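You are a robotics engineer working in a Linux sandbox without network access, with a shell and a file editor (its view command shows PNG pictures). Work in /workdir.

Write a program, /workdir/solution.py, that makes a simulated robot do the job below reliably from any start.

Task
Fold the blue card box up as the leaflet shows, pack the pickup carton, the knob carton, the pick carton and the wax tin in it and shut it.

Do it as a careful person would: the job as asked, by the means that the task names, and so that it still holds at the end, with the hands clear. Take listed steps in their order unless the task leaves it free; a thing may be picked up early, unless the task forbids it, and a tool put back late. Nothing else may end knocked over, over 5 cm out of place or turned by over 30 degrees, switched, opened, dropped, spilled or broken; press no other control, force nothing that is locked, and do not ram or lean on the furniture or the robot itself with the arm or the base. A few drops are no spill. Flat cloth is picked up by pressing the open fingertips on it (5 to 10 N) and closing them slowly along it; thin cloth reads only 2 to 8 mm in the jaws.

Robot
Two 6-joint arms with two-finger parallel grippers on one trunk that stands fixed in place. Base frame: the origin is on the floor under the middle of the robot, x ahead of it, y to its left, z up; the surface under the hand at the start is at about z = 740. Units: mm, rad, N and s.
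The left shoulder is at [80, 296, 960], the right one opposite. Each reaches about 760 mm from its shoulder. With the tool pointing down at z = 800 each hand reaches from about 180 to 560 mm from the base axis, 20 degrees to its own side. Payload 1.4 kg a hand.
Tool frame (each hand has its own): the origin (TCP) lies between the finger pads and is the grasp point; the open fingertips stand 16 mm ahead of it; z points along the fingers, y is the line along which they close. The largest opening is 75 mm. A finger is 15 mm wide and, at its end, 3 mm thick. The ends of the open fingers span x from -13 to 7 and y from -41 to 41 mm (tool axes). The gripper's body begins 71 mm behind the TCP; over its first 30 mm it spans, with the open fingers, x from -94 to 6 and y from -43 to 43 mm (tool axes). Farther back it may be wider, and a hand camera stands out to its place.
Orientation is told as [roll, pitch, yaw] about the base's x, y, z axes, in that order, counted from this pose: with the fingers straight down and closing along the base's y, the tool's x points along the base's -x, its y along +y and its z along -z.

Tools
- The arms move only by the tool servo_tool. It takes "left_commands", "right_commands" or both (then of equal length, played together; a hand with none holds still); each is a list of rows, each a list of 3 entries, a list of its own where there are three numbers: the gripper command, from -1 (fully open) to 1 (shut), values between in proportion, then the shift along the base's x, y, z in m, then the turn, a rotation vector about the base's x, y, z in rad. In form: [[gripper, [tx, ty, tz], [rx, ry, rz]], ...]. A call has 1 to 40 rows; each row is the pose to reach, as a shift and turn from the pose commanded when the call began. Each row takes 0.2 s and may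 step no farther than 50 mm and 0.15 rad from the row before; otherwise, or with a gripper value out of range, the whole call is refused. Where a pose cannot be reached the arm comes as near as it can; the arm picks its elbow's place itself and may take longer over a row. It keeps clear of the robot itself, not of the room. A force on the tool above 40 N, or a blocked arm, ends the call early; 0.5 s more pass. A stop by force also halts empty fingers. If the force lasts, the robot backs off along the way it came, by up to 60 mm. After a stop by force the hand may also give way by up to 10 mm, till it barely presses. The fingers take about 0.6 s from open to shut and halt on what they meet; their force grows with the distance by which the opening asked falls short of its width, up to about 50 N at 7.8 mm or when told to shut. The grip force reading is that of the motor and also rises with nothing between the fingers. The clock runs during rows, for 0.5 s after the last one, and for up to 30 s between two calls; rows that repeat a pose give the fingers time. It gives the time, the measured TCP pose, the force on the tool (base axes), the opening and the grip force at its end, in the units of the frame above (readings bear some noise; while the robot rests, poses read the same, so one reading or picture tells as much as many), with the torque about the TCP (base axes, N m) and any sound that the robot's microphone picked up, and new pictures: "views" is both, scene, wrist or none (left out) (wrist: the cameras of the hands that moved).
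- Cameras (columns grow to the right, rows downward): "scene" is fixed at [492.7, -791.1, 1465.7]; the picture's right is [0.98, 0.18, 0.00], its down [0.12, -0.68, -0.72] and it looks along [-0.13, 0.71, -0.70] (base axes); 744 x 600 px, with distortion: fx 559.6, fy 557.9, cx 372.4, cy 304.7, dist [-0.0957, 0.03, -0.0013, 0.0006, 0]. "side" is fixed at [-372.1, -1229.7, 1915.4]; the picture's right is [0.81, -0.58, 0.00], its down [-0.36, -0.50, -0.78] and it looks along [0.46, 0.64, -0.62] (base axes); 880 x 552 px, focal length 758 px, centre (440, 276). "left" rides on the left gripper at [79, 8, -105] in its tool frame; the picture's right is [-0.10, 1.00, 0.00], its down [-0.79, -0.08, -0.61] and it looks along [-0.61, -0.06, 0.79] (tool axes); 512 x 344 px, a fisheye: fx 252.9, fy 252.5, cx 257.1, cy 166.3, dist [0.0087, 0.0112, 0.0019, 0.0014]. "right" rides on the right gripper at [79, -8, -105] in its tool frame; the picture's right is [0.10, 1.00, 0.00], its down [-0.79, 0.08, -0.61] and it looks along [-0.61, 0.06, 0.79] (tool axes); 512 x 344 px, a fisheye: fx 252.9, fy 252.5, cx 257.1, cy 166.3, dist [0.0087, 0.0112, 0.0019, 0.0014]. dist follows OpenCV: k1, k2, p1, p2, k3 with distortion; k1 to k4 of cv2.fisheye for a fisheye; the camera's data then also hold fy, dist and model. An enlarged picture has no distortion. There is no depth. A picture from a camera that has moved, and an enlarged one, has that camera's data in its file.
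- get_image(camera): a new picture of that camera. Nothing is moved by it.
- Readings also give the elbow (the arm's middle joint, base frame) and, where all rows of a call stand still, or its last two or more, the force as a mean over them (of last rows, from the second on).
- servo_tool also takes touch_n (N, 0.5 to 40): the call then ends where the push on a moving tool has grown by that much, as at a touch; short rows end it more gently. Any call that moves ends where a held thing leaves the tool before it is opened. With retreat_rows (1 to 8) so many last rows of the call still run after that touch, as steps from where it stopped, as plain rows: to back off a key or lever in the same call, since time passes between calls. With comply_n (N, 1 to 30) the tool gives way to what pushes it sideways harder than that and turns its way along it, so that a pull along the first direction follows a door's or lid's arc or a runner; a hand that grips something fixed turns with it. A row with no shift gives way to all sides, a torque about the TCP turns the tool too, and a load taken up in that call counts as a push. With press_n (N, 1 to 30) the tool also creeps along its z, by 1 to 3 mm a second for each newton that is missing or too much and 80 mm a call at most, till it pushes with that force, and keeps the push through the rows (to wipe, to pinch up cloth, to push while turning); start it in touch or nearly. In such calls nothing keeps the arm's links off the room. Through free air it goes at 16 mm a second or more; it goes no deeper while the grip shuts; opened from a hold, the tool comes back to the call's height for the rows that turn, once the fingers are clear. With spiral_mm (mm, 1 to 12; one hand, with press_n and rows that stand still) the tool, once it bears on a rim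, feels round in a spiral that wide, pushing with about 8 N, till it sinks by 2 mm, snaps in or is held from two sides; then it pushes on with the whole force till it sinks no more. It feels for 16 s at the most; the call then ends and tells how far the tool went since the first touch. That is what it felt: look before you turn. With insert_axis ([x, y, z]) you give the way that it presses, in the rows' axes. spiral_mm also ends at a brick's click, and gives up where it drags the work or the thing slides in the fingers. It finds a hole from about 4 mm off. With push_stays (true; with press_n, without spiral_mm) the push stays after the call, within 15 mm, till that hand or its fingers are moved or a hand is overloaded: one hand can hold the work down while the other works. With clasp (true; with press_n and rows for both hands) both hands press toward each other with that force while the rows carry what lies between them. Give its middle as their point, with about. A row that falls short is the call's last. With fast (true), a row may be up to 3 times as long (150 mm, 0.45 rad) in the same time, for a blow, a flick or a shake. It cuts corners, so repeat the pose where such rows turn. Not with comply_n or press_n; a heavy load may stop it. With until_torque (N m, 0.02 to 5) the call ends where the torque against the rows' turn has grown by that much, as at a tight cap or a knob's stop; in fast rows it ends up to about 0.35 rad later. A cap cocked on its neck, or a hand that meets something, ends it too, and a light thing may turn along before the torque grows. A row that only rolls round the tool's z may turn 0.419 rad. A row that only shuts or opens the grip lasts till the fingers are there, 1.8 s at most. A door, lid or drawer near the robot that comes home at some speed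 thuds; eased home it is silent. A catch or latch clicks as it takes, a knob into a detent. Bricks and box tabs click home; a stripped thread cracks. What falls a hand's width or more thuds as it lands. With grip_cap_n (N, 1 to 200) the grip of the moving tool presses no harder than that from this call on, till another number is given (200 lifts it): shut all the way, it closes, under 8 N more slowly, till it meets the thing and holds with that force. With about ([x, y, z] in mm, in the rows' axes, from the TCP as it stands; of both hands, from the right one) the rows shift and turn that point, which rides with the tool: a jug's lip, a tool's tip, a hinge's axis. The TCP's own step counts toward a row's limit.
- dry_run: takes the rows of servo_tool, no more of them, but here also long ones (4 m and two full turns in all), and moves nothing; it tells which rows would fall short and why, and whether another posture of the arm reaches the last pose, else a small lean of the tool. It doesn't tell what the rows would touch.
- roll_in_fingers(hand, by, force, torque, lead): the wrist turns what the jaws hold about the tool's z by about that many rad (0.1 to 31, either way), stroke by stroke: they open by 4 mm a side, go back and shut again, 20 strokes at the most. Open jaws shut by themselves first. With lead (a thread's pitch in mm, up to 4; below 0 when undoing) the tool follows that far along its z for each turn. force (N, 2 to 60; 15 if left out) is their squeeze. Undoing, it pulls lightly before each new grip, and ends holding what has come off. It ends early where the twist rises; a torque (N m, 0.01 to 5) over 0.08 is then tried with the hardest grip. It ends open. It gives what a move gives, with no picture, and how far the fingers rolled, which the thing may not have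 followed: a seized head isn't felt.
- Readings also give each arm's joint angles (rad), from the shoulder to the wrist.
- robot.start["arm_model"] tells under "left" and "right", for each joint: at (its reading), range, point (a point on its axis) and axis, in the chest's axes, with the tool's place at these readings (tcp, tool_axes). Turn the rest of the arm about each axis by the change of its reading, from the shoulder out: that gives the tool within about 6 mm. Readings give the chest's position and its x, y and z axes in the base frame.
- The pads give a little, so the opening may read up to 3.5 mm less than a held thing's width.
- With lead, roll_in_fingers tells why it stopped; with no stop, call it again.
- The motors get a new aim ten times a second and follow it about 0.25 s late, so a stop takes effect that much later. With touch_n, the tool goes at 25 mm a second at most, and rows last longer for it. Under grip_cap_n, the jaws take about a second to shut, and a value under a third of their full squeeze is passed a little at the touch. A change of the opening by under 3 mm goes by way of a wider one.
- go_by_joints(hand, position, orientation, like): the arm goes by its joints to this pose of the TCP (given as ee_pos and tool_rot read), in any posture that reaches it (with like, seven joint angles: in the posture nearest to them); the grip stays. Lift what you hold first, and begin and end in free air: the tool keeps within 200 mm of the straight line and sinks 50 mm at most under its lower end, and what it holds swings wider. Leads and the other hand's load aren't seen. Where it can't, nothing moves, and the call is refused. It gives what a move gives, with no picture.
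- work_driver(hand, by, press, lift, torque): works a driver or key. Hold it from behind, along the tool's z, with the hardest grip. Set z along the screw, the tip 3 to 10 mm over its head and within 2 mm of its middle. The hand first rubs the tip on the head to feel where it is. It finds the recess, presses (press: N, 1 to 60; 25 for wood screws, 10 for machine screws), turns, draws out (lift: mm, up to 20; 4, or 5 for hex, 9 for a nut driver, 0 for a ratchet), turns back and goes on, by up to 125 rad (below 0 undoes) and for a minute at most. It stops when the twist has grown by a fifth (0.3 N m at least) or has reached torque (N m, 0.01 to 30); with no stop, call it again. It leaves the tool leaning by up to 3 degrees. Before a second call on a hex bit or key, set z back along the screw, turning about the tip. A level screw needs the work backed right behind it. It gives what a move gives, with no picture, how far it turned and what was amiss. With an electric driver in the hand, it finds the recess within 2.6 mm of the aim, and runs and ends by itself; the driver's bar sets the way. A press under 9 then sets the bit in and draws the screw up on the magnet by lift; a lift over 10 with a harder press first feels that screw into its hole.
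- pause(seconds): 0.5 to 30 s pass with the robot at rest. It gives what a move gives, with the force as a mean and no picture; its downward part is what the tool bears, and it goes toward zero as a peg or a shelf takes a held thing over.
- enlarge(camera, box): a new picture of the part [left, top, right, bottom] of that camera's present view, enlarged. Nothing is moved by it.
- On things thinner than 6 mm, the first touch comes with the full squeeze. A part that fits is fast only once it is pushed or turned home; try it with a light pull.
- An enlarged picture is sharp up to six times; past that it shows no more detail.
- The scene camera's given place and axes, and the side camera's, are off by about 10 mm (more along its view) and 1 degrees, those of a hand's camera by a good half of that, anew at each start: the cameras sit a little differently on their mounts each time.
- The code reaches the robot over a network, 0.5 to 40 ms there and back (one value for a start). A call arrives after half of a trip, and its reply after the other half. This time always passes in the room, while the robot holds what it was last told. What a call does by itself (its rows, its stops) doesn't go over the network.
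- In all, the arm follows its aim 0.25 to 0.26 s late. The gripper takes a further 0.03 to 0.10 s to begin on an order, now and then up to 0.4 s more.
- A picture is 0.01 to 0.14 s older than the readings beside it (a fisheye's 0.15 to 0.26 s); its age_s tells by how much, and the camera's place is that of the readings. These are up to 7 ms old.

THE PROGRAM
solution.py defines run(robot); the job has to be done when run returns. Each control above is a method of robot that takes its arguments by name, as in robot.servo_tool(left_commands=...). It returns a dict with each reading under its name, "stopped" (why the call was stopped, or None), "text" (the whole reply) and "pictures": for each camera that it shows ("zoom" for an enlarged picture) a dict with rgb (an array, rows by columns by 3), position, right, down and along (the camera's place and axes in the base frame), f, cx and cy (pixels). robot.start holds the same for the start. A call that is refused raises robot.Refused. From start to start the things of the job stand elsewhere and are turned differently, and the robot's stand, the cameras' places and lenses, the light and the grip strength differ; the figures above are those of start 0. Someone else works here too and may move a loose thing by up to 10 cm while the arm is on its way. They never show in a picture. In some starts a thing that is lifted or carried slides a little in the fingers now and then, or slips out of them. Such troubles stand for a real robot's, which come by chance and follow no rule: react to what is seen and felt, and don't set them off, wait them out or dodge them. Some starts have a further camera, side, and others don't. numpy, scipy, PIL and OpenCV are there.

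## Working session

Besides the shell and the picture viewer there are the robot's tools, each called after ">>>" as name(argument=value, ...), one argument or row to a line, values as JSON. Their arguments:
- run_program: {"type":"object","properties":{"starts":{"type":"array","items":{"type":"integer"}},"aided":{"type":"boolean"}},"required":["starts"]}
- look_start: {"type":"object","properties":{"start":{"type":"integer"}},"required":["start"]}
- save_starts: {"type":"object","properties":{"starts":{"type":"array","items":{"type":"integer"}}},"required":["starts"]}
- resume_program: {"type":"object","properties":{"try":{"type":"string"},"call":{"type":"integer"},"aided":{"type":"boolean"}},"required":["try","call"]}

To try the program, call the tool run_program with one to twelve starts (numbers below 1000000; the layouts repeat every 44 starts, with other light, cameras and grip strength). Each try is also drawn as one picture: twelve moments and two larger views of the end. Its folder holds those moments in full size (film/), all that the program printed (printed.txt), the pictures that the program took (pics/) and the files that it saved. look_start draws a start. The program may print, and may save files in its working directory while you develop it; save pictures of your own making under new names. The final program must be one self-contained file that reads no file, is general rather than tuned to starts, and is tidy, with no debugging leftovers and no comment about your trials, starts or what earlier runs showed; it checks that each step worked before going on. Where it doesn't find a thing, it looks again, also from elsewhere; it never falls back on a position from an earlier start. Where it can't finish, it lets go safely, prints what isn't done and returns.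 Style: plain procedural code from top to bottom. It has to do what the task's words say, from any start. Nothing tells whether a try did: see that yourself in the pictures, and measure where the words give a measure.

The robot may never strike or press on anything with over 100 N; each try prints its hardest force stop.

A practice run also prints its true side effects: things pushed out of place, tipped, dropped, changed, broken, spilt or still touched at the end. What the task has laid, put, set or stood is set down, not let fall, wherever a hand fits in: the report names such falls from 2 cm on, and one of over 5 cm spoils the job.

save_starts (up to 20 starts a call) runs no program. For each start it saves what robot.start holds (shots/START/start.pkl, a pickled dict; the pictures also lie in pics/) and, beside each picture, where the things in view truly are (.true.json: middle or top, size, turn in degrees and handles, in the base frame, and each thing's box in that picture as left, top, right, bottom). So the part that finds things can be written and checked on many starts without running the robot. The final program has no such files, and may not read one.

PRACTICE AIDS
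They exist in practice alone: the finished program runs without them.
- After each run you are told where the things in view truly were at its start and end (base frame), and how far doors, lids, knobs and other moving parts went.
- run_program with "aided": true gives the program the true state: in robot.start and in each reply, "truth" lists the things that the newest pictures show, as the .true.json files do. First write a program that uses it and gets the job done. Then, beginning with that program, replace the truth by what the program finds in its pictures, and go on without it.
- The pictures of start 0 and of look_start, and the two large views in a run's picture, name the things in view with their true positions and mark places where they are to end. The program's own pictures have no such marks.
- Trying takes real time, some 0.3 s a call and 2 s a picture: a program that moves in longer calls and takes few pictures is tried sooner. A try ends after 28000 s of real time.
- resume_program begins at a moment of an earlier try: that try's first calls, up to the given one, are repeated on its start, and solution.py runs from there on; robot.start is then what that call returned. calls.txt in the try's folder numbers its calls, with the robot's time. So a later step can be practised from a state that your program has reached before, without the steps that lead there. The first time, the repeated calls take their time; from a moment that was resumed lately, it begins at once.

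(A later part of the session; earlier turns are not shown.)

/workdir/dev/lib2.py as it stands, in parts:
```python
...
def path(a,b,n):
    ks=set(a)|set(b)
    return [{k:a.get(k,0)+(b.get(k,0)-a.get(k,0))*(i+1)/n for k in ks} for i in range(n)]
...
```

>>> run_program(
  starts=[36,37,38,39],
)

```text
start 36: the program ran to its end; ended at 1224 s after 708 calls; force stops 0; side effects: none; picture: runs/113_start36/film.png
truly, at the start (base frame, mm): blue card box middle [444.0, -94.0, 741.0], turned 157.0 degrees; pickup carton middle [499.0, 263.0, 753.0], turned -85.0 degrees; blue card box inside top [443.0, -96.0, 743.0], turned 157.0 degrees; knob carton middle [312.0, 79.0, 752.0], turned -115.0 degrees; pick carton middle [562.0, 161.0, 749.0], turned -178.0 degrees; wax tin middle [326.0, 164.0, 749.0], turned 166.0 degrees; new roller middle [388.0, 260.0, 758.0], turned -70.0 degrees; blue card box right back ear middle [284.0, -143.0, 741.0], turned to 0.0 degrees (shut 90.0, open 0.0); blue card box right side middle [326.0, -44.0, 741.0], turned to -0.0 degrees (shut 90.0, open 0.0); blue card box right front ear middle [368.0, 55.0, 741.0], turned to 0.0 degrees (shut 90.0, open 0.0); crank middle [403.0, 385.0, 805.0], turned -90.0 degrees; blue card box right lid wing middle [252.0, -246.0, 741.0], turned to 0.0 degrees (shut 90.0, open 0.0); red thumb nut middle [403.0, 420.0, 813.0], turned -90.0 degrees; blue card box back wall middle [402.0, -194.0, 741.0], turned to 0.0 degrees (shut 90.0, open 0.0); small black nut middle [426.0, 387.0, 779.0], turned -90.0 degrees; white spacer middle [403.0, 420.0, 802.0], turned -93.0 degrees
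truly, at the end (base frame, mm): blue card box middle [372.0, -63.0, 741.0], turned -173.0 degrees; pickup carton middle [373.0, -64.0, 756.0], turned -82.0 degrees; blue card box inside top [372.0, -65.0, 743.0], turned -173.0 degrees; knob carton middle [430.0, -47.0, 755.0], turned 98.0 degrees; pick carton middle [316.0, -39.0, 752.0], turned -173.0 degrees; wax tin middle [321.0, -97.0, 752.0], turned 175.0 degrees; red thumb nut middle [403.0, 420.0, 813.0], turned -90.0 degrees; white spacer middle [403.0, 420.0, 802.0], turned -93.0 degrees; crank middle [403.0, 385.0, 805.0], turned -90.0 degrees; rusty roller middle [403.0, 420.0, 778.0], turned -90.0 degrees; small black nut middle [426.0, 387.0, 779.0], turned -90.0 degrees; small black nut middle [426.0, 453.0, 779.0], turned -90.0 degrees; brass guide roller middle [426.0, 387.0, 767.0], turned -90.0 degrees; brass guide roller middle [426.0, 453.0, 767.0], turned -90.0 degrees; new roller middle [388.0, 260.0, 758.0], turned -70.0 degrees; blue card box right back ear middle [310.0, -149.0, 767.0], turned to 89.8 degrees (shut 90.0, open 0.0)
truly, parts that move: blue card box right back ear turns from 90 (shut) to 0 (open) degrees: 0 at the start, -77.1 to 172 on the way, 89.8 at the end; blue card box right side turns from 90 (shut) to 0 (open) degrees: -0 at the start, -0 to 160.6 on the way, 91.1 at the end; blue card box right front ear turns from 90 (shut) to 0 (open) degrees: 0 at the start, -77.1 to 159.2 on the way, 89.6 at the end; blue card box right lid wing turns from 90 (shut) to 0 (open) degrees: 0 at the start, 0 to 162.6 on the way, 93.2 at the end; blue card box back wall turns from 90 (shut) to 0 (open) degrees: 0 at the start, -0.5 to 90.5 on the way, 87.9 at the end; blue card box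 lid flap turns from 90 (shut) to 0 (open) degrees: -0 at the start, -0 to 120.1 on the way, 85.2 at the end; blue card box left lid wing turns from 90 (shut) to 0 (open) degrees: 0 at the start, 0 to 160.7 on the way, 92.1 at the end; blue card box lid turns from 90 (shut) to 0 (open) degrees: -0 at the start, -0.7 to 94.6 on the way, 94.6 at the end

start 37: the program ran to its end; ended at 1153 s after 627 calls; force stops 1, the hardest at 40 N; side effects: none; picture: runs/113_start37/film.png
truly, at the start (base frame, mm): blue card box middle [356.0, -152.0, 741.0], turned -164.0 degrees; pickup carton middle [480.0, 199.0, 753.0], turned -110.0 degrees; blue card box inside top [356.0, -154.0, 743.0], turned -164.0 degrees; knob carton middle [242.0, 104.0, 752.0], turned 83.0 degrees; pick carton middle [433.0, 94.0, 749.0], turned 130.0 degrees; wax tin middle [507.0, 90.0, 749.0], turned 174.0 degrees; blue card box front wall middle [325.0, -48.0, 741.0], turned to -0.0 degrees (shut 90.0, open 0.0); blue card box wall top middle [316.0, -19.0, 741.0], turned to 0.0 degrees (shut 90.0, open 0.0); new roller middle [338.0, 310.0, 758.0], turned -70.0 degrees; blue card box inner wall middle [308.0, 9.0, 741.0], turned to 0.0 degrees (shut 90.0, open 0.0); blue card box right front ear middle [202.0, -85.0, 741.0], turned to -0.0 degrees (shut 90.0, open 0.0); blue card box right side middle [233.0, -188.0, 741.0], turned to -0.0 degrees (shut 90.0, open 0.0); blue card box left front ear middle [448.0, -13.0, 741.0], turned to -0.0 degrees (shut 90.0, open 0.0); blue card box left side middle [478.0, -116.0, 741.0], turned to -0.0 degrees (shut 90.0, open 0.0); blue card box back wall middle [386.0, -256.0, 741.0], turned to -0.0 degrees (shut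 90.0, open 0.0); blue card box right back ear middle [263.0, -291.0, 741.0], turned to 0.0 degrees (shut 90.0, open 0.0)
truly, at the end (base frame, mm): blue card box middle [380.0, -67.0, 741.0], turned -172.0 degrees; pickup carton middle [383.0, -63.0, 756.0], turned 97.0 degrees; blue card box inside top [380.0, -69.0, 743.0], turned -172.0 degrees; knob carton middle [438.0, -49.0, 755.0], turned -80.0 degrees; pick carton middle [322.0, -42.0, 752.0], turned 7.0 degrees; wax tin middle [329.0, -104.0, 752.0], turned -174.0 degrees; red thumb nut middle [353.0, 470.0, 813.0], turned -90.0 degrees; crank middle [353.0, 435.0, 805.0], turned -90.0 degrees; white spacer middle [353.0, 470.0, 802.0], turned -93.0 degrees; small black nut middle [376.0, 437.0, 779.0], turned -90.0 degrees; rusty roller middle [353.0, 470.0, 778.0], turned -90.0 degrees; brass guide roller middle [376.0, 437.0, 767.0], turned -90.0 degrees; small black nut middle [376.0, 503.0, 779.0], turned -90.0 degrees; brass guide roller middle [376.0, 503.0, 767.0], turned -90.0 degrees; new roller middle [338.0, 310.0, 758.0], turned -70.0 degrees; gold dome knob middle [273.0, -609.0, 749.0], turned -90.0 degrees
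truly, parts that move: blue card box front wall turns from 90 (shut) to 0 (open) degrees: -0 at the start, -0.2 to 91.2 on the way, 89.5 at the end; blue card box wall top turns from 90 (shut) to 0 (open) degrees: 0 at the start, -0.6 to 97.2 on the way, 92.1 at the end; blue card box inner wall turns from 90 (shut) to 0 (open) degrees: 0 at the start, -0.2 to 109.9 on the way, 87.1 at the end; blue card box right front ear turns from 90 (shut) to 0 (open) degrees: -0 at the start, -73 to 161.1 on the way, 89.6 at the end; blue card box right side turns from 90 (shut) to 0 (open) degrees: -0 at the start, -0 to 159.3 on the way, 89.8 at the end; blue card box left front ear turns from 90 (shut) to 0 (open) degrees: -0 at the start, -77.1 to 151.7 on the way, 89.6 at the end; blue card box left side turns from 90 (shut) to 0 (open) degrees: -0 at the start, -0 to 160.6 on the way, 89.7 at the end; blue card box back wall turns from 90 (shut) to 0 (open) degrees: -0 at the start, -0.5 to 90.5 on the way, 88.1 at the end

start 38: the program ran to its end; ended at 1288 s after 763 calls; force stops 0; side effects: none; picture: runs/113_start38/film.png
truly, at the start (base frame, mm): blue card box middle [404.0, -42.0, 741.0], turned -165.0 degrees; pickup carton middle [604.0, 245.0, 753.0], turned -143.0 degrees; blue card box inside top [404.0, -43.0, 743.0], turned -165.0 degrees; knob carton middle [313.0, 234.0, 752.0], turned 27.0 degrees; pick carton middle [589.0, 137.0, 749.0], turned -179.0 degrees; wax tin middle [310.0, 340.0, 749.0], turned 139.0 degrees; tailpiece nut middle [383.0, -509.0, 747.0], turned -90.0 degrees; gold dome knob middle [323.0, -509.0, 749.0], turned -90.0 degrees; tailpiece nut middle [383.0, -561.0, 747.0], turned -90.0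 degrees; blue card box lid flap middle [486.0, -340.0, 741.0], turned to -0.0 degrees (shut 90.0, open 0.0); gold dome knob middle [323.0, -561.0, 749.0], turned -90.0 degrees; blue card box right lid wing middle [348.0, -280.0, 741.0], turned to 0.0 degrees (shut 90.0, open 0.0); guitar bridge middle [438.0, -605.0, 747.0], turned 3.0 degrees; height wheel middle [383.0, -613.0, 744.0], turned -90.0 degrees; gold dome knob middle [323.0, -613.0, 749.0], turned -90.0 degrees; blue card box lid middle [460.0, -245.0, 741.0], turned to -0.0 degrees (shut 90.0, open 0.0)
truly, at the end (base frame, mm): blue card box middle [378.0, -48.0, 741.0], turned -169.0 degrees; pickup carton middle [380.0, -45.0, 756.0], turned 102.0 degrees; blue card box inside top [378.0, -50.0, 743.0], turned -169.0 degrees; pick carton middle [319.0, -25.0, 752.0], turned -170.0 degrees; wax tin middle [331.0, -85.0, 752.0], turned 126.0 degrees; gold dome knob middle [323.0, -509.0, 749.0], turned -90.0 degrees; crank middle [403.0, 535.0, 805.0], turned -90.0 degrees; new roller middle [388.0, 410.0, 758.0], turned -70.0 degrees; red thumb nut middle [403.0, 570.0, 813.0], turned -90.0 degrees; tailpiece nut middle [383.0, -509.0, 747.0], turned -90.0 degrees; white spacer middle [403.0, 570.0, 802.0], turned -93.0 degrees; gold dome knob middle [323.0, -561.0, 749.0], turned -90.0 degrees; small black nut middle [426.0, 537.0, 779.0], turned -90.0 degrees; brass guide roller middle [426.0, 537.0, 767.0], turned -90.0 degrees; rusty roller middle [403.0, 570.0, 778.0], turned -90.0 degrees; tailpiece nut middle [383.0, -561.0, 747.0], turned -90.0 degrees
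truly, parts that move: blue card box lid flap turns from 90 (shut) to 0 (open) degrees: -0 at the start, -0 to 123.6 on the way, 86.1 at the end; blue card box right lid wing turns from 90 (shut) to 0 (open) degrees: 0 at the start, 0 to 169.2 on the way, 97.3 at the end; blue card box lid turns from 90 (shut) to 0 (open) degrees: -0 at the start, -0.7 to 93.8 on the way, 93.8 at the end; blue card box right back ear turns from 90 (shut) to 0 (open) degrees: 0 at the start, -76.2 to 172 on the way, 89.6 at the end; blue card box right side turns from 90 (shut) to 0 (open) degrees: -0 at the start, -0 to 160.4 on the way, 90.3 at the end; blue card box back wall turns from 90 (shut) to 0 (open) degrees: 0 at the start, -0.8 to 90.5 on the way, 88.6 at the end; blue card box inner wall turns from 90 (shut) to 0 (open) degrees: 0 at the start, -0.3 to 109.8 on the way, 87.7 at the end; blue card box wall top turns from 90 (shut) to 0 (open) degrees: 0 at the start, -0.6 to 97.3 on the way, 91.5 at the end

start 39: the program ran to its end; ended at 1205 s after 666 calls; force stops 0; side effects: none; picture: runs/113_start39/film.png
truly, at the start (base frame, mm): blue card box middle [316.0, -76.0, 741.0], turned 149.0 degrees; pickup carton middle [329.0, 202.0, 753.0], turned 162.0 degrees; blue card box inside top [315.0, -78.0, 743.0], turned 149.0 degrees; knob carton middle [208.0, 345.0, 752.0], turned -18.0 degrees; pick carton middle [365.0, 321.0, 749.0], turned -102.0 degrees; wax tin middle [220.0, 157.0, 749.0], turned -119.0 degrees; blue card box right side middle [206.0, -10.0, 741.0], turned to -0.0 degrees (shut 90.0, open 0.0); blue card box front wall middle [372.0, 17.0, 741.0], turned to -0.0 degrees (shut 90.0, open 0.0); blue card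 box right front ear middle [262.0, 82.0, 741.0], turned to -0.0 degrees (shut 90.0, open 0.0); blue card box back wall middle [260.0, -169.0, 741.0], turned to -0.0 degrees (shut 90.0, open 0.0); blue card box wall top middle [387.0, 42.0, 741.0], turned to 0.0 degrees (shut 90.0, open 0.0); blue card box right back ear middle [151.0, -102.0, 741.0], turned to 0.0 degrees (shut 90.0, open 0.0); new roller middle [288.0, 410.0, 758.0], turned -70.0 degrees; blue card box inner wall middle [402.0, 67.0, 741.0], turned to 0.0 degrees (shut 90.0, open 0.0); blue card box left side middle [426.0, -142.0, 741.0], turned to -0.0 degrees (shut 90.0, open 0.0); blue card box left front ear middle [481.0, -50.0, 741.0], turned to -0.0 degrees (shut 90.0, open 0.0)
truly, at the end (base frame, mm): blue card box middle [381.0, -62.0, 741.0], turned -168.0 degrees; pickup carton middle [385.0, -64.0, 756.0], turned 104.0 degrees; blue card box inside top [382.0, -64.0, 743.0], turned -168.0 degrees; knob carton middle [439.0, -43.0, 755.0], turned 102.0 degrees; pick carton middle [321.0, -40.0, 752.0], turned -170.0 degrees; wax tin middle [333.0, -100.0, 752.0], turned -157.0 degrees; crank middle [303.0, 535.0, 805.0], turned -90.0 degrees; new roller middle [288.0, 410.0, 758.0], turned -70.0 degrees; tailpiece nut middle [283.0, -509.0, 747.0], turned -90.0 degrees; gold dome knob middle [223.0, -509.0, 749.0], turned -90.0 degrees; tailpiece nut middle [283.0, -561.0, 747.0], turned -90.0 degrees; gold dome knob middle [223.0, -561.0, 749.0], turned -90.0 degrees; guitar bridge middle [338.0, -605.0, 747.0], turned 3.0 degrees; height wheel middle [283.0, -613.0, 744.0], turned -90.0 degrees; gold dome knob middle [223.0, -613.0, 749.0], turned -90.0 degrees; tailpiece middle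 [393.0, -595.0, 748.0], turned -2.0 degrees
truly, parts that move: blue card box right side turns from 90 (shut) to 0 (open) degrees: -0 at the start, -0 to 162.3 on the way, 89.8 at the end; blue card box front wall turns from 90 (shut) to 0 (open) degrees: -0 at the start, -0.1 to 90.6 on the way, 89.5 at the end; blue card box right front ear turns from 90 (shut) to 0 (open) degrees: -0 at the start, -77.3 to 160.4 on the way, 89.6 at the end; blue card box back wall turns from 90 (shut) to 0 (open) degrees: -0 at the start, -0.6 to 90.5 on the way, 87.8 at the end; blue card box wall top turns from 90 (shut) to 0 (open) degrees: 0 at the start, -0.6 to 96.9 on the way, 91.4 at the end; blue card box right back ear turns from 90 (shut) to 0 (open) degrees: 0 at the start, -77.6 to 172 on the way, 89.5 at the end; blue card box inner wall turns from 90 (shut) to 0 (open) degrees: 0 at the start, -0.2 to 110.5 on the way, 87.8 at the end; blue card box left side turns from 90 (shut) to 0 (open) degrees: -0 at the start, -0 to 160.5 on the way, 89.3 at the end
```

```bash
cd /workdir/runs; for d in 113_*; do echo "== $d"; ls $d | tr '\n' ' '; echo; cat $d/printed.txt; ls $d/pics | wc -l; ls $d/film | tr '\n' ' '; done; tail -120 113_start38/calls.txt | cut -c1-150 | head -20; ls 113_start38/pics | tail -70 | tr '\n' ' '
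```

```text
== 113_start36
calls.txt film film.png pics printed.txt solution.py 
222
00_0s.png 01_42s.png 02_98s.png 03_147s.png 04_211s.png 05_300s.png 06_414s.png 07_576s.png 08_800s.png 09_941s.png 10_1099s.png 11_1224s.png == 113_start37
calls.txt film film.png pics printed.txt solution.py 
198
00_0s.png 01_42s.png 02_82s.png 03_113s.png 04_166s.png 05_258s.png 06_389s.png 07_534s.png 08_736s.png 09_861s.png 10_1009s.png 11_1153s.png == 113_start38
calls.txt film film.png pics printed.txt solution.py 
234
00_0s.png 01_42s.png 02_81s.png 03_141s.png 04_206s.png 05_301s.png 06_416s.png 07_579s.png 08_766s.png 09_949s.png 10_1110s.png 11_1288s.png == 113_start39
calls.txt film film.png pics printed.txt solution.py 
206
00_0s.png 01_41s.png 02_88s.png 03_117s.png 04_189s.png 05_282s.png 06_397s.png 07_547s.png 08_754s.png 09_886s.png 10_1044s.png 11_1205s.png 644 1103.9 s servo_tool
645 1105.6 s servo_tool
646 1107.3 s servo_tool
647 1110.1 s servo_tool
648 1110.8 s servo_tool
649 1112.0 s servo_tool
650 1112.7 s servo_tool
651 1113.4 s servo_tool
652 1114.9 s servo_tool
653 1116.2 s servo_tool
654 1117.2 s servo_tool
655 1118.5 s servo_tool
656 1119.2 s servo_tool
657 1123.9 s servo_tool
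658 1124.6 s servo_tool
659 1126.3 s servo_tool
660 1127.2 s servo_tool
661 1127.9 s servo_tool
662 1129.0 s servo_tool
663 1129.9 s servo_tool
570_right.json 570_right.png 588_right.json 588_right.png 592_left.json 592_left.png 597_right.json 597_right.png 608_right.json 608_right.png 611_left.json 611_left.png 617_right.json 617_right.png 626_right.json 626_right.png 628_left.json 628_left.png 637_left.json 637_left.png 645_left.json 645_left.png 647_left.json 647_left.png 656_left.json 656_left.png 665_left.json 665_left.png 667_left.json 667_left.png 674_right.json 674_right.png 676_left.json 676_left.png 683_left.json 683_left.png 691_left.json 691_left.png 694_left.json 694_left.png 704_left.json 704_left.png 712_left.json 712_left.png 714_left.json 714_left.png 731_left.json 731_left.png 733_left.json 733_left.png 742_left.json 742_left.png 751_left.json 751_left.png 753_left.json 753_left.png 762_left.json 762_left.png 770_left.json 770_left.png 772_left.json 772_left.png 776_right.json 776_right.png 787_left.json 787_left.png 814_left.json 814_left.png 816_left.json 816_left.png 
```

View /workdir/runs/113_start38/film.png

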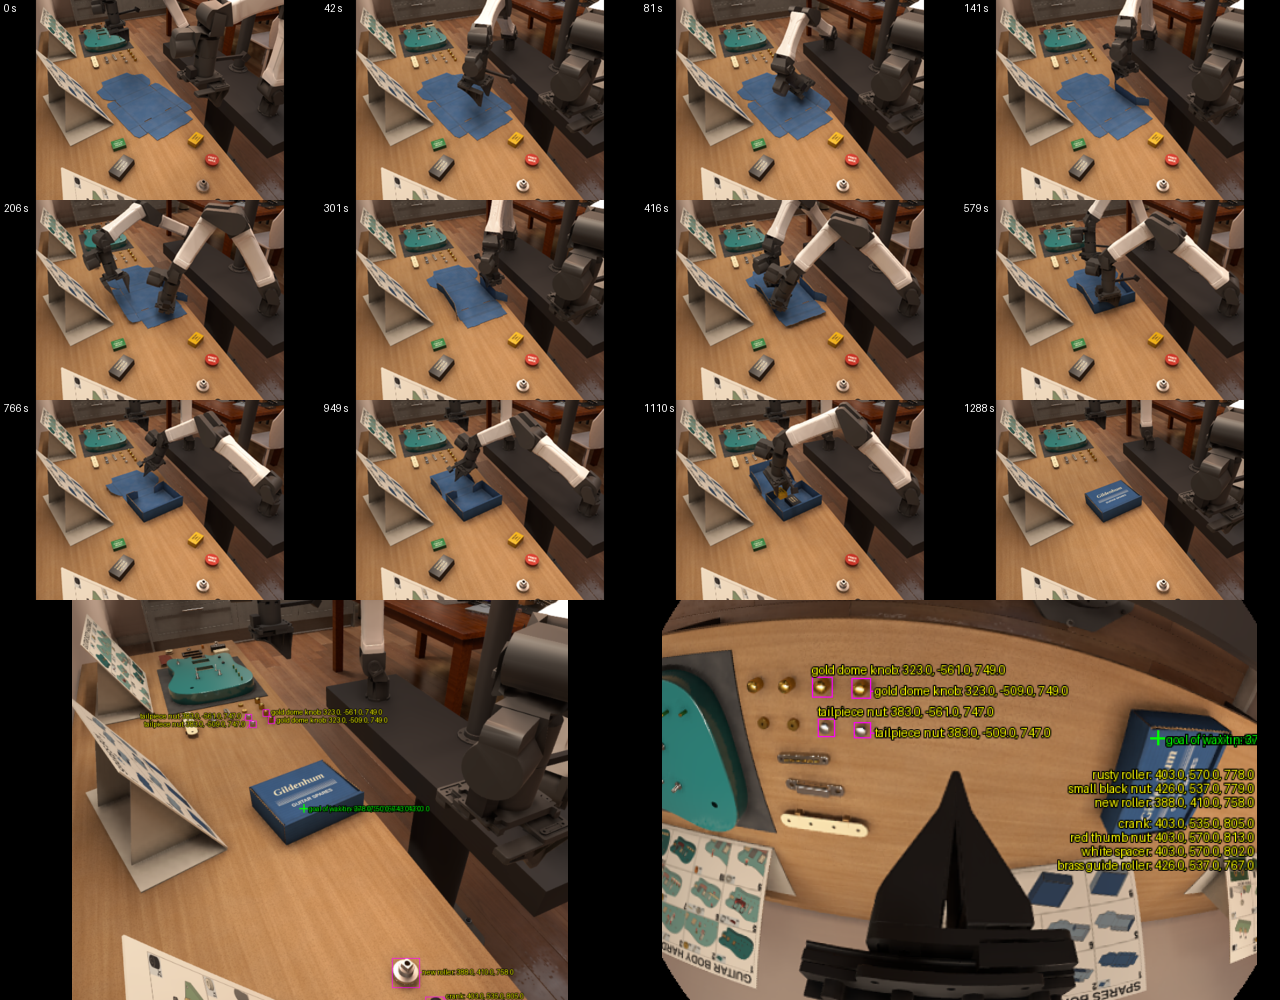

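```bash
cd /workdir/runs; python3 - <<'E'
from PIL import Image, ImageDraw
import glob
tiles=[]
for s in range(30,40):
    d=sorted(glob.glob(f'11[123]_start{s}'))[-1]
    im=Image.open(sorted(glob.glob(d+'/film/*.png'))[-1]).convert('RGB').resize((465,375))
    ImageDraw.Draw(im).text((5,5),d,fill=(255,255,0)); tiles.append(im)
for n in ('770_left','772_left'):
    im=Image.open(f'113_start38/pics/{n}.png').convert('RGB').resize((465,312))
    ImageDraw.Draw(im).text((5,5),'38 '+n,fill=(255,255,0)); tiles.append(im)
M=Image.new('RGB',(465*4,375*3))
for i,t in enumerate(tiles): M.paste(t,(465*(i%4),375*(i//4)))
M.save('/tmp/ends.png')
E
cmp /workdir/solution.py 113_start38/solution.py && echo same
for d in 113_*; do echo $d; grep -v -E "servo_tool$|pause$" $d/calls.txt | cut -c1-160 | head -20; done; grep -n "" 113_start37/calls.txt | head -3
```

```text
same
113_start36
706 1219.4 s go_by_joints
707 1220.1 s go_by_joints
113_start37
266 523.8 s go_by_joints
267 524.6 s go_by_joints
366 706.2 s go_by_joints
367 706.9 s go_by_joints
371 712.1 s go_by_joints
372 712.9 s go_by_joints
625 1150.2 s go_by_joints
626 1151.0 s go_by_joints
113_start38
193 338.1 s go_by_joints
194 338.8 s go_by_joints
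323 571.5 s go_by_joints
324 572.2 s go_by_joints
437 773.1 s go_by_joints
438 773.8 s go_by_joints
442 779.1 s go_by_joints
443 779.8 s go_by_joints
616 1066.7 s go_by_joints
617 1067.4 s go_by_joints
761 1283.4 s go_by_joints
762 1284.1 s go_by_joints
113_start39
371 716.3 s go_by_joints
372 717.1 s go_by_joints
376 721.8 s go_by_joints
377 722.5 s go_by_joints
664 1201.5 s go_by_joints
665 1202.2 s go_by_joints
1:1 2.0 s servo_tool
2:2 4.8 s servo_tool
3:3 5.5 s servo_tool
```

View /tmp/ends.png

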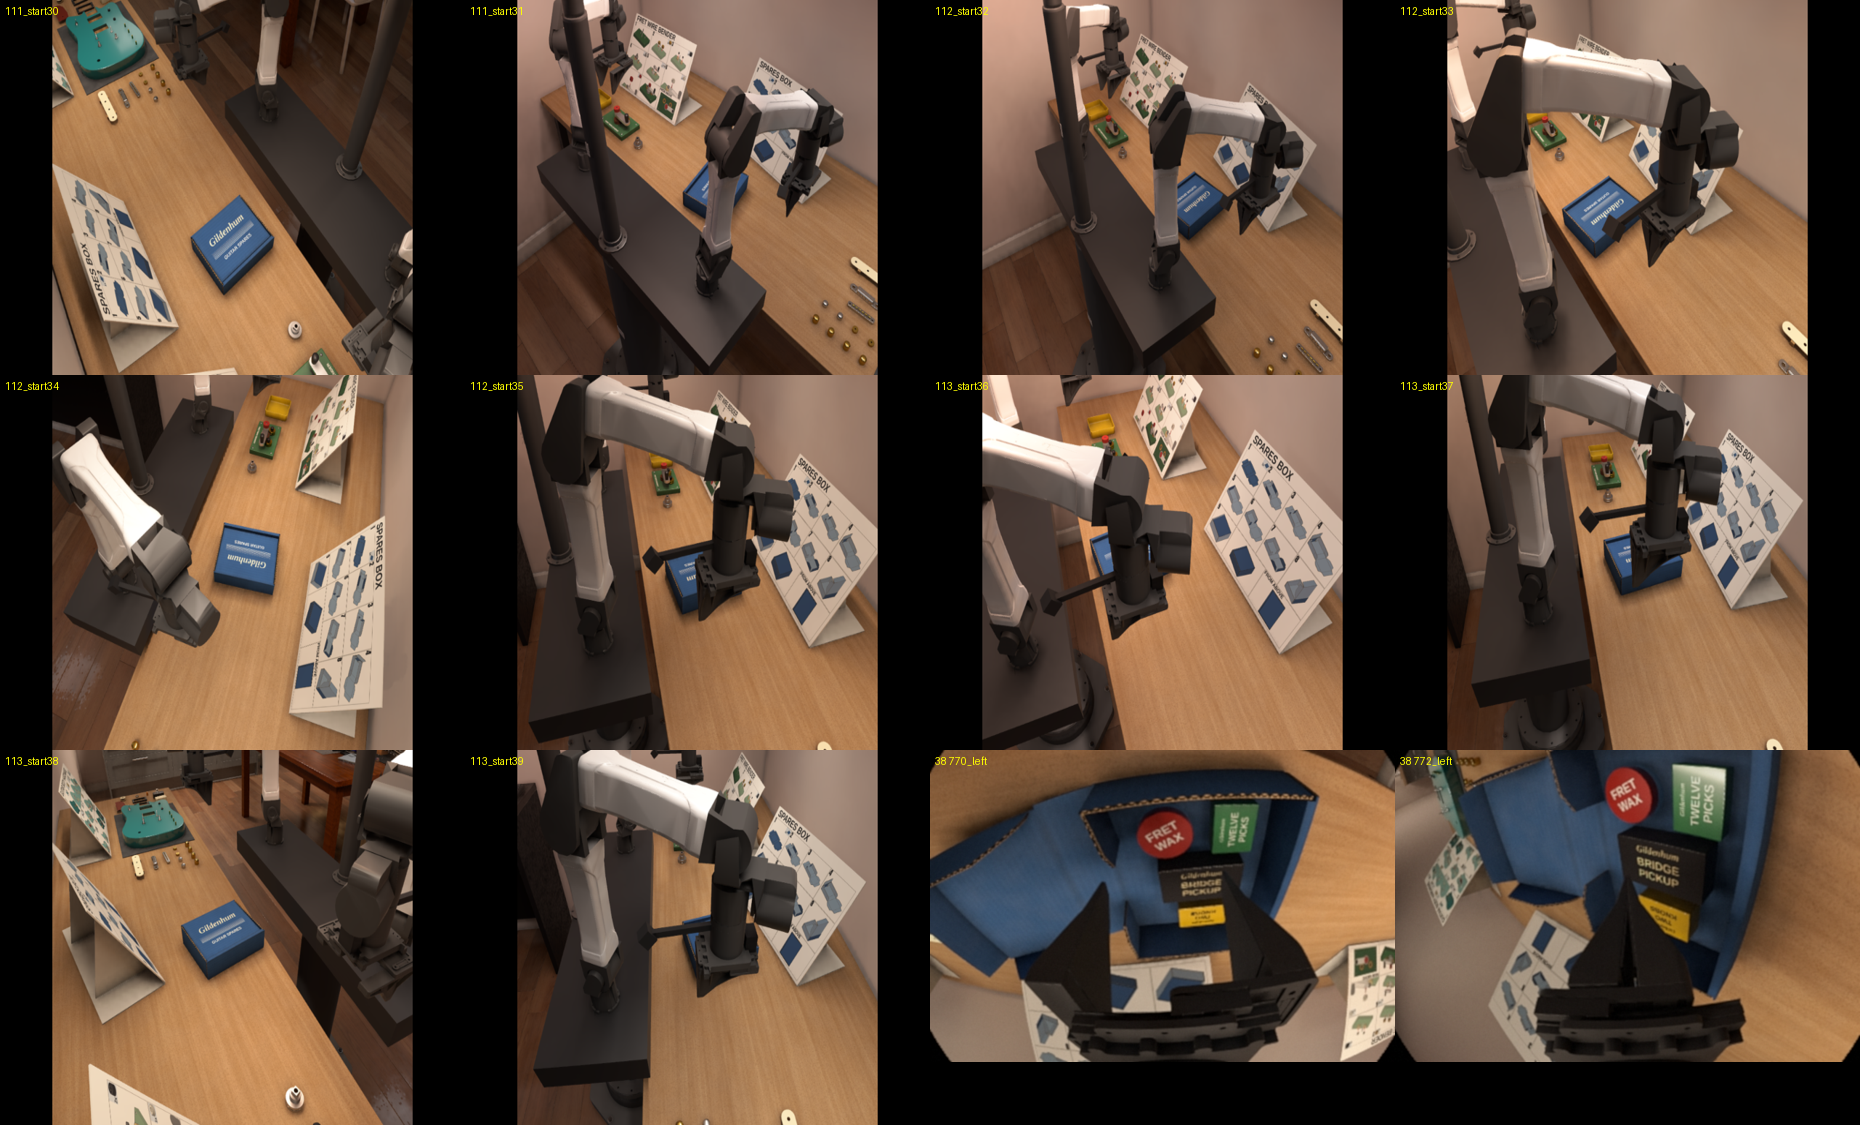

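```bash
cd /workdir/runs; python3 - <<'E'
from PIL import Image, ImageDraw
import glob,os
tiles=[]
def add(p):
    im=Image.open(p).convert('RGB').resize((465,312))
    ImageDraw.Draw(im).text((5,5),p.replace('/pics',''),fill=(255,255,0)); tiles.append(im)
for s in (31,32,35,36,37,39):
    d=sorted(glob.glob(f'11[123]_start{s}'))[-1]
    ps=sorted(glob.glob(d+'/pics/*_left.png'),key=lambda p:int(os.path.basename(p).split('_')[0]))
    if ps: add(ps[-1])
    else: print('none',d)
for n in ('676_left','683_left','691_left','694_left','704_left','712_left'):
    add(f'113_start38/pics/{n}.png')
M=Image.new('RGB',(465*4,312*3))
for i,t in enumerate(tiles): M.paste(t,(465*(i%4),312*(i//4)))
M.save('/tmp/ends2.png')
E
sed -n 255,272p 113_start37/calls.txt | tr '\n' ';'; echo; sed -n 358,376p 113_start37/calls.txt | tr '\n' ';'; echo; sed -n 606,622p 113_start38/calls.txt | tr '\n' ';'; echo
```

```text
255 509.7 s servo_tool;256 510.6 s servo_tool;257 512.1 s servo_tool;258 513.0 s servo_tool;259 514.0 s servo_tool;260 514.9 s servo_tool;261 516.3 s servo_tool;262 517.8 s servo_tool;263 520.0 s servo_tool;264 521.3 s servo_tool;265 523.1 s servo_tool;266 523.8 s go_by_joints;267 524.6 s go_by_joints;268 525.3 s servo_tool;269 526.1 s servo_tool;270 527.8 s servo_tool;271 529.0 s servo_tool;272 531.1 s servo_tool;
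358 695.8 s servo_tool;359 697.0 s servo_tool;360 697.8 s servo_tool;361 699.0 s servo_tool;362 699.8 s servo_tool;363 701.0 s servo_tool;364 704.3 s servo_tool;365 705.4 s pause;366 706.2 s go_by_joints;367 706.9 s go_by_joints;368 708.3 s servo_tool;369 709.6 s servo_tool;370 711.4 s servo_tool;371 712.1 s go_by_joints;372 712.9 s go_by_joints;373 716.4 s servo_tool;374 717.1 s servo_tool;375 724.6 s servo_tool;376 725.4 s servo_tool;
606 1052.0 s servo_tool;607 1053.4 s servo_tool;608 1054.3 s servo_tool;609 1055.6 s servo_tool;610 1056.3 s servo_tool;611 1061.6 s servo_tool;612 1062.3 s servo_tool;613 1063.8 s servo_tool;614 1065.1 s servo_tool;615 1066.0 s servo_tool;616 1066.7 s go_by_joints;617 1067.4 s go_by_joints;618 1069.5 s servo_tool;619 1070.3 s servo_tool;620 1072.1 s servo_tool;621 1072.8 s servo_tool;622 1073.9 s servo_tool;
```

View /tmp/ends2.png

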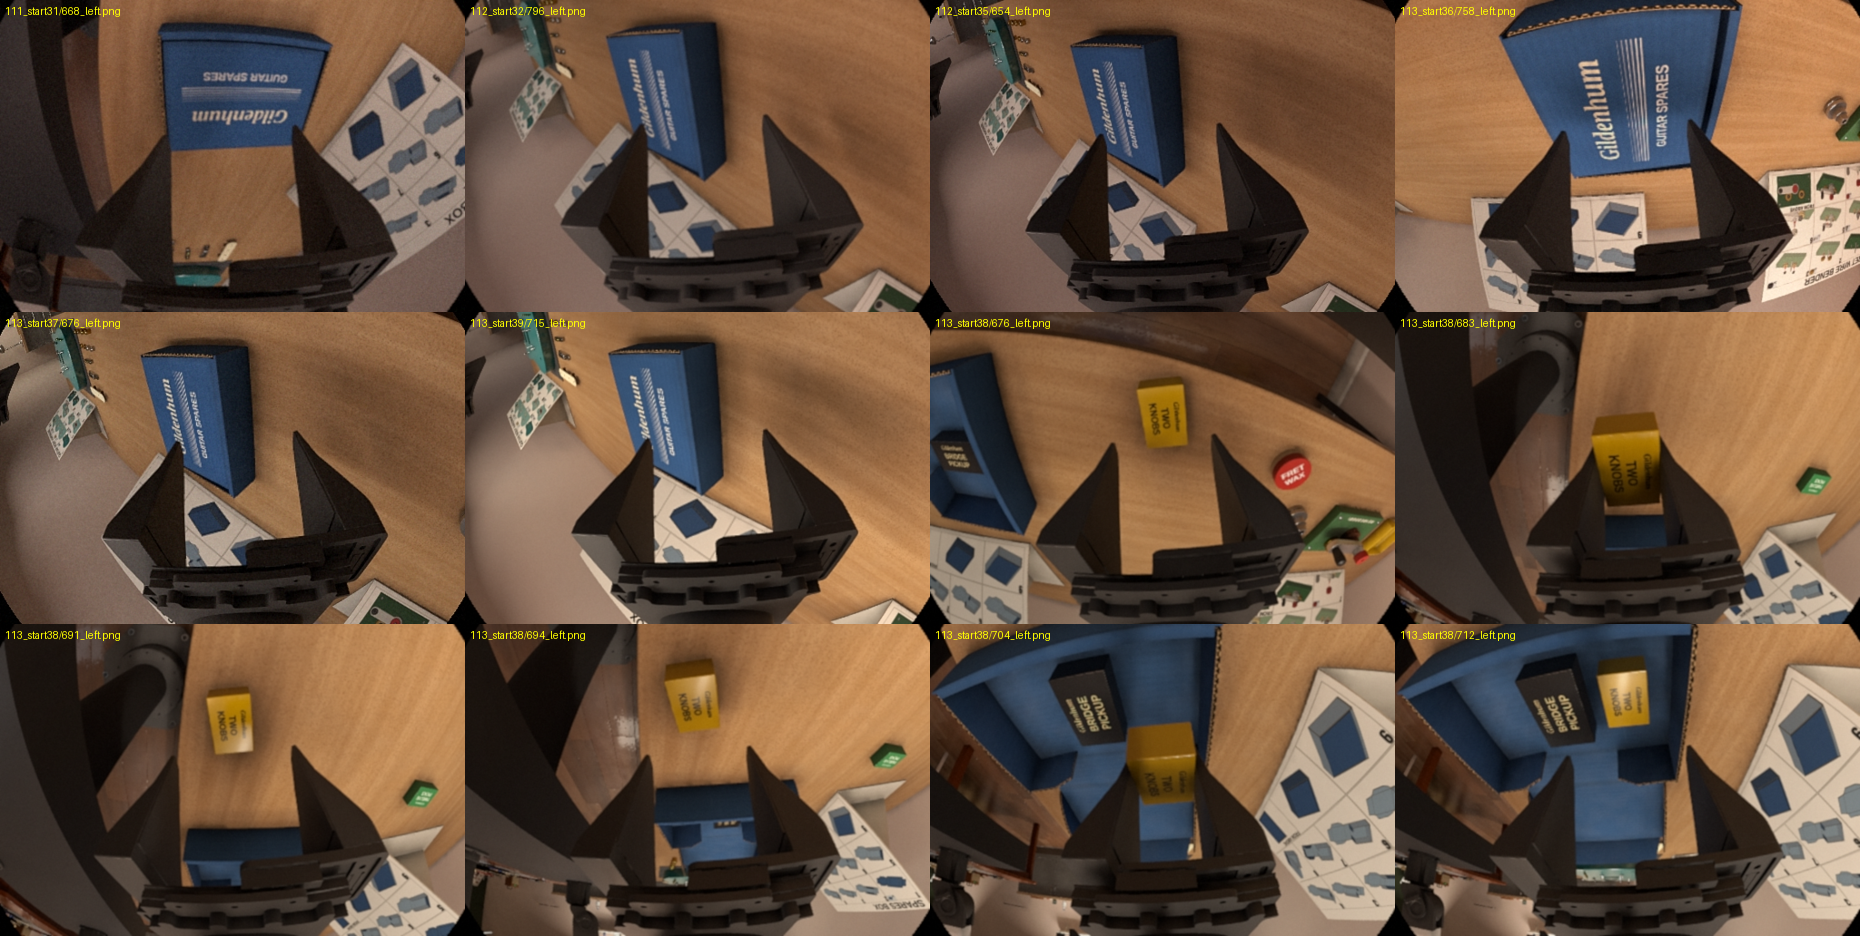

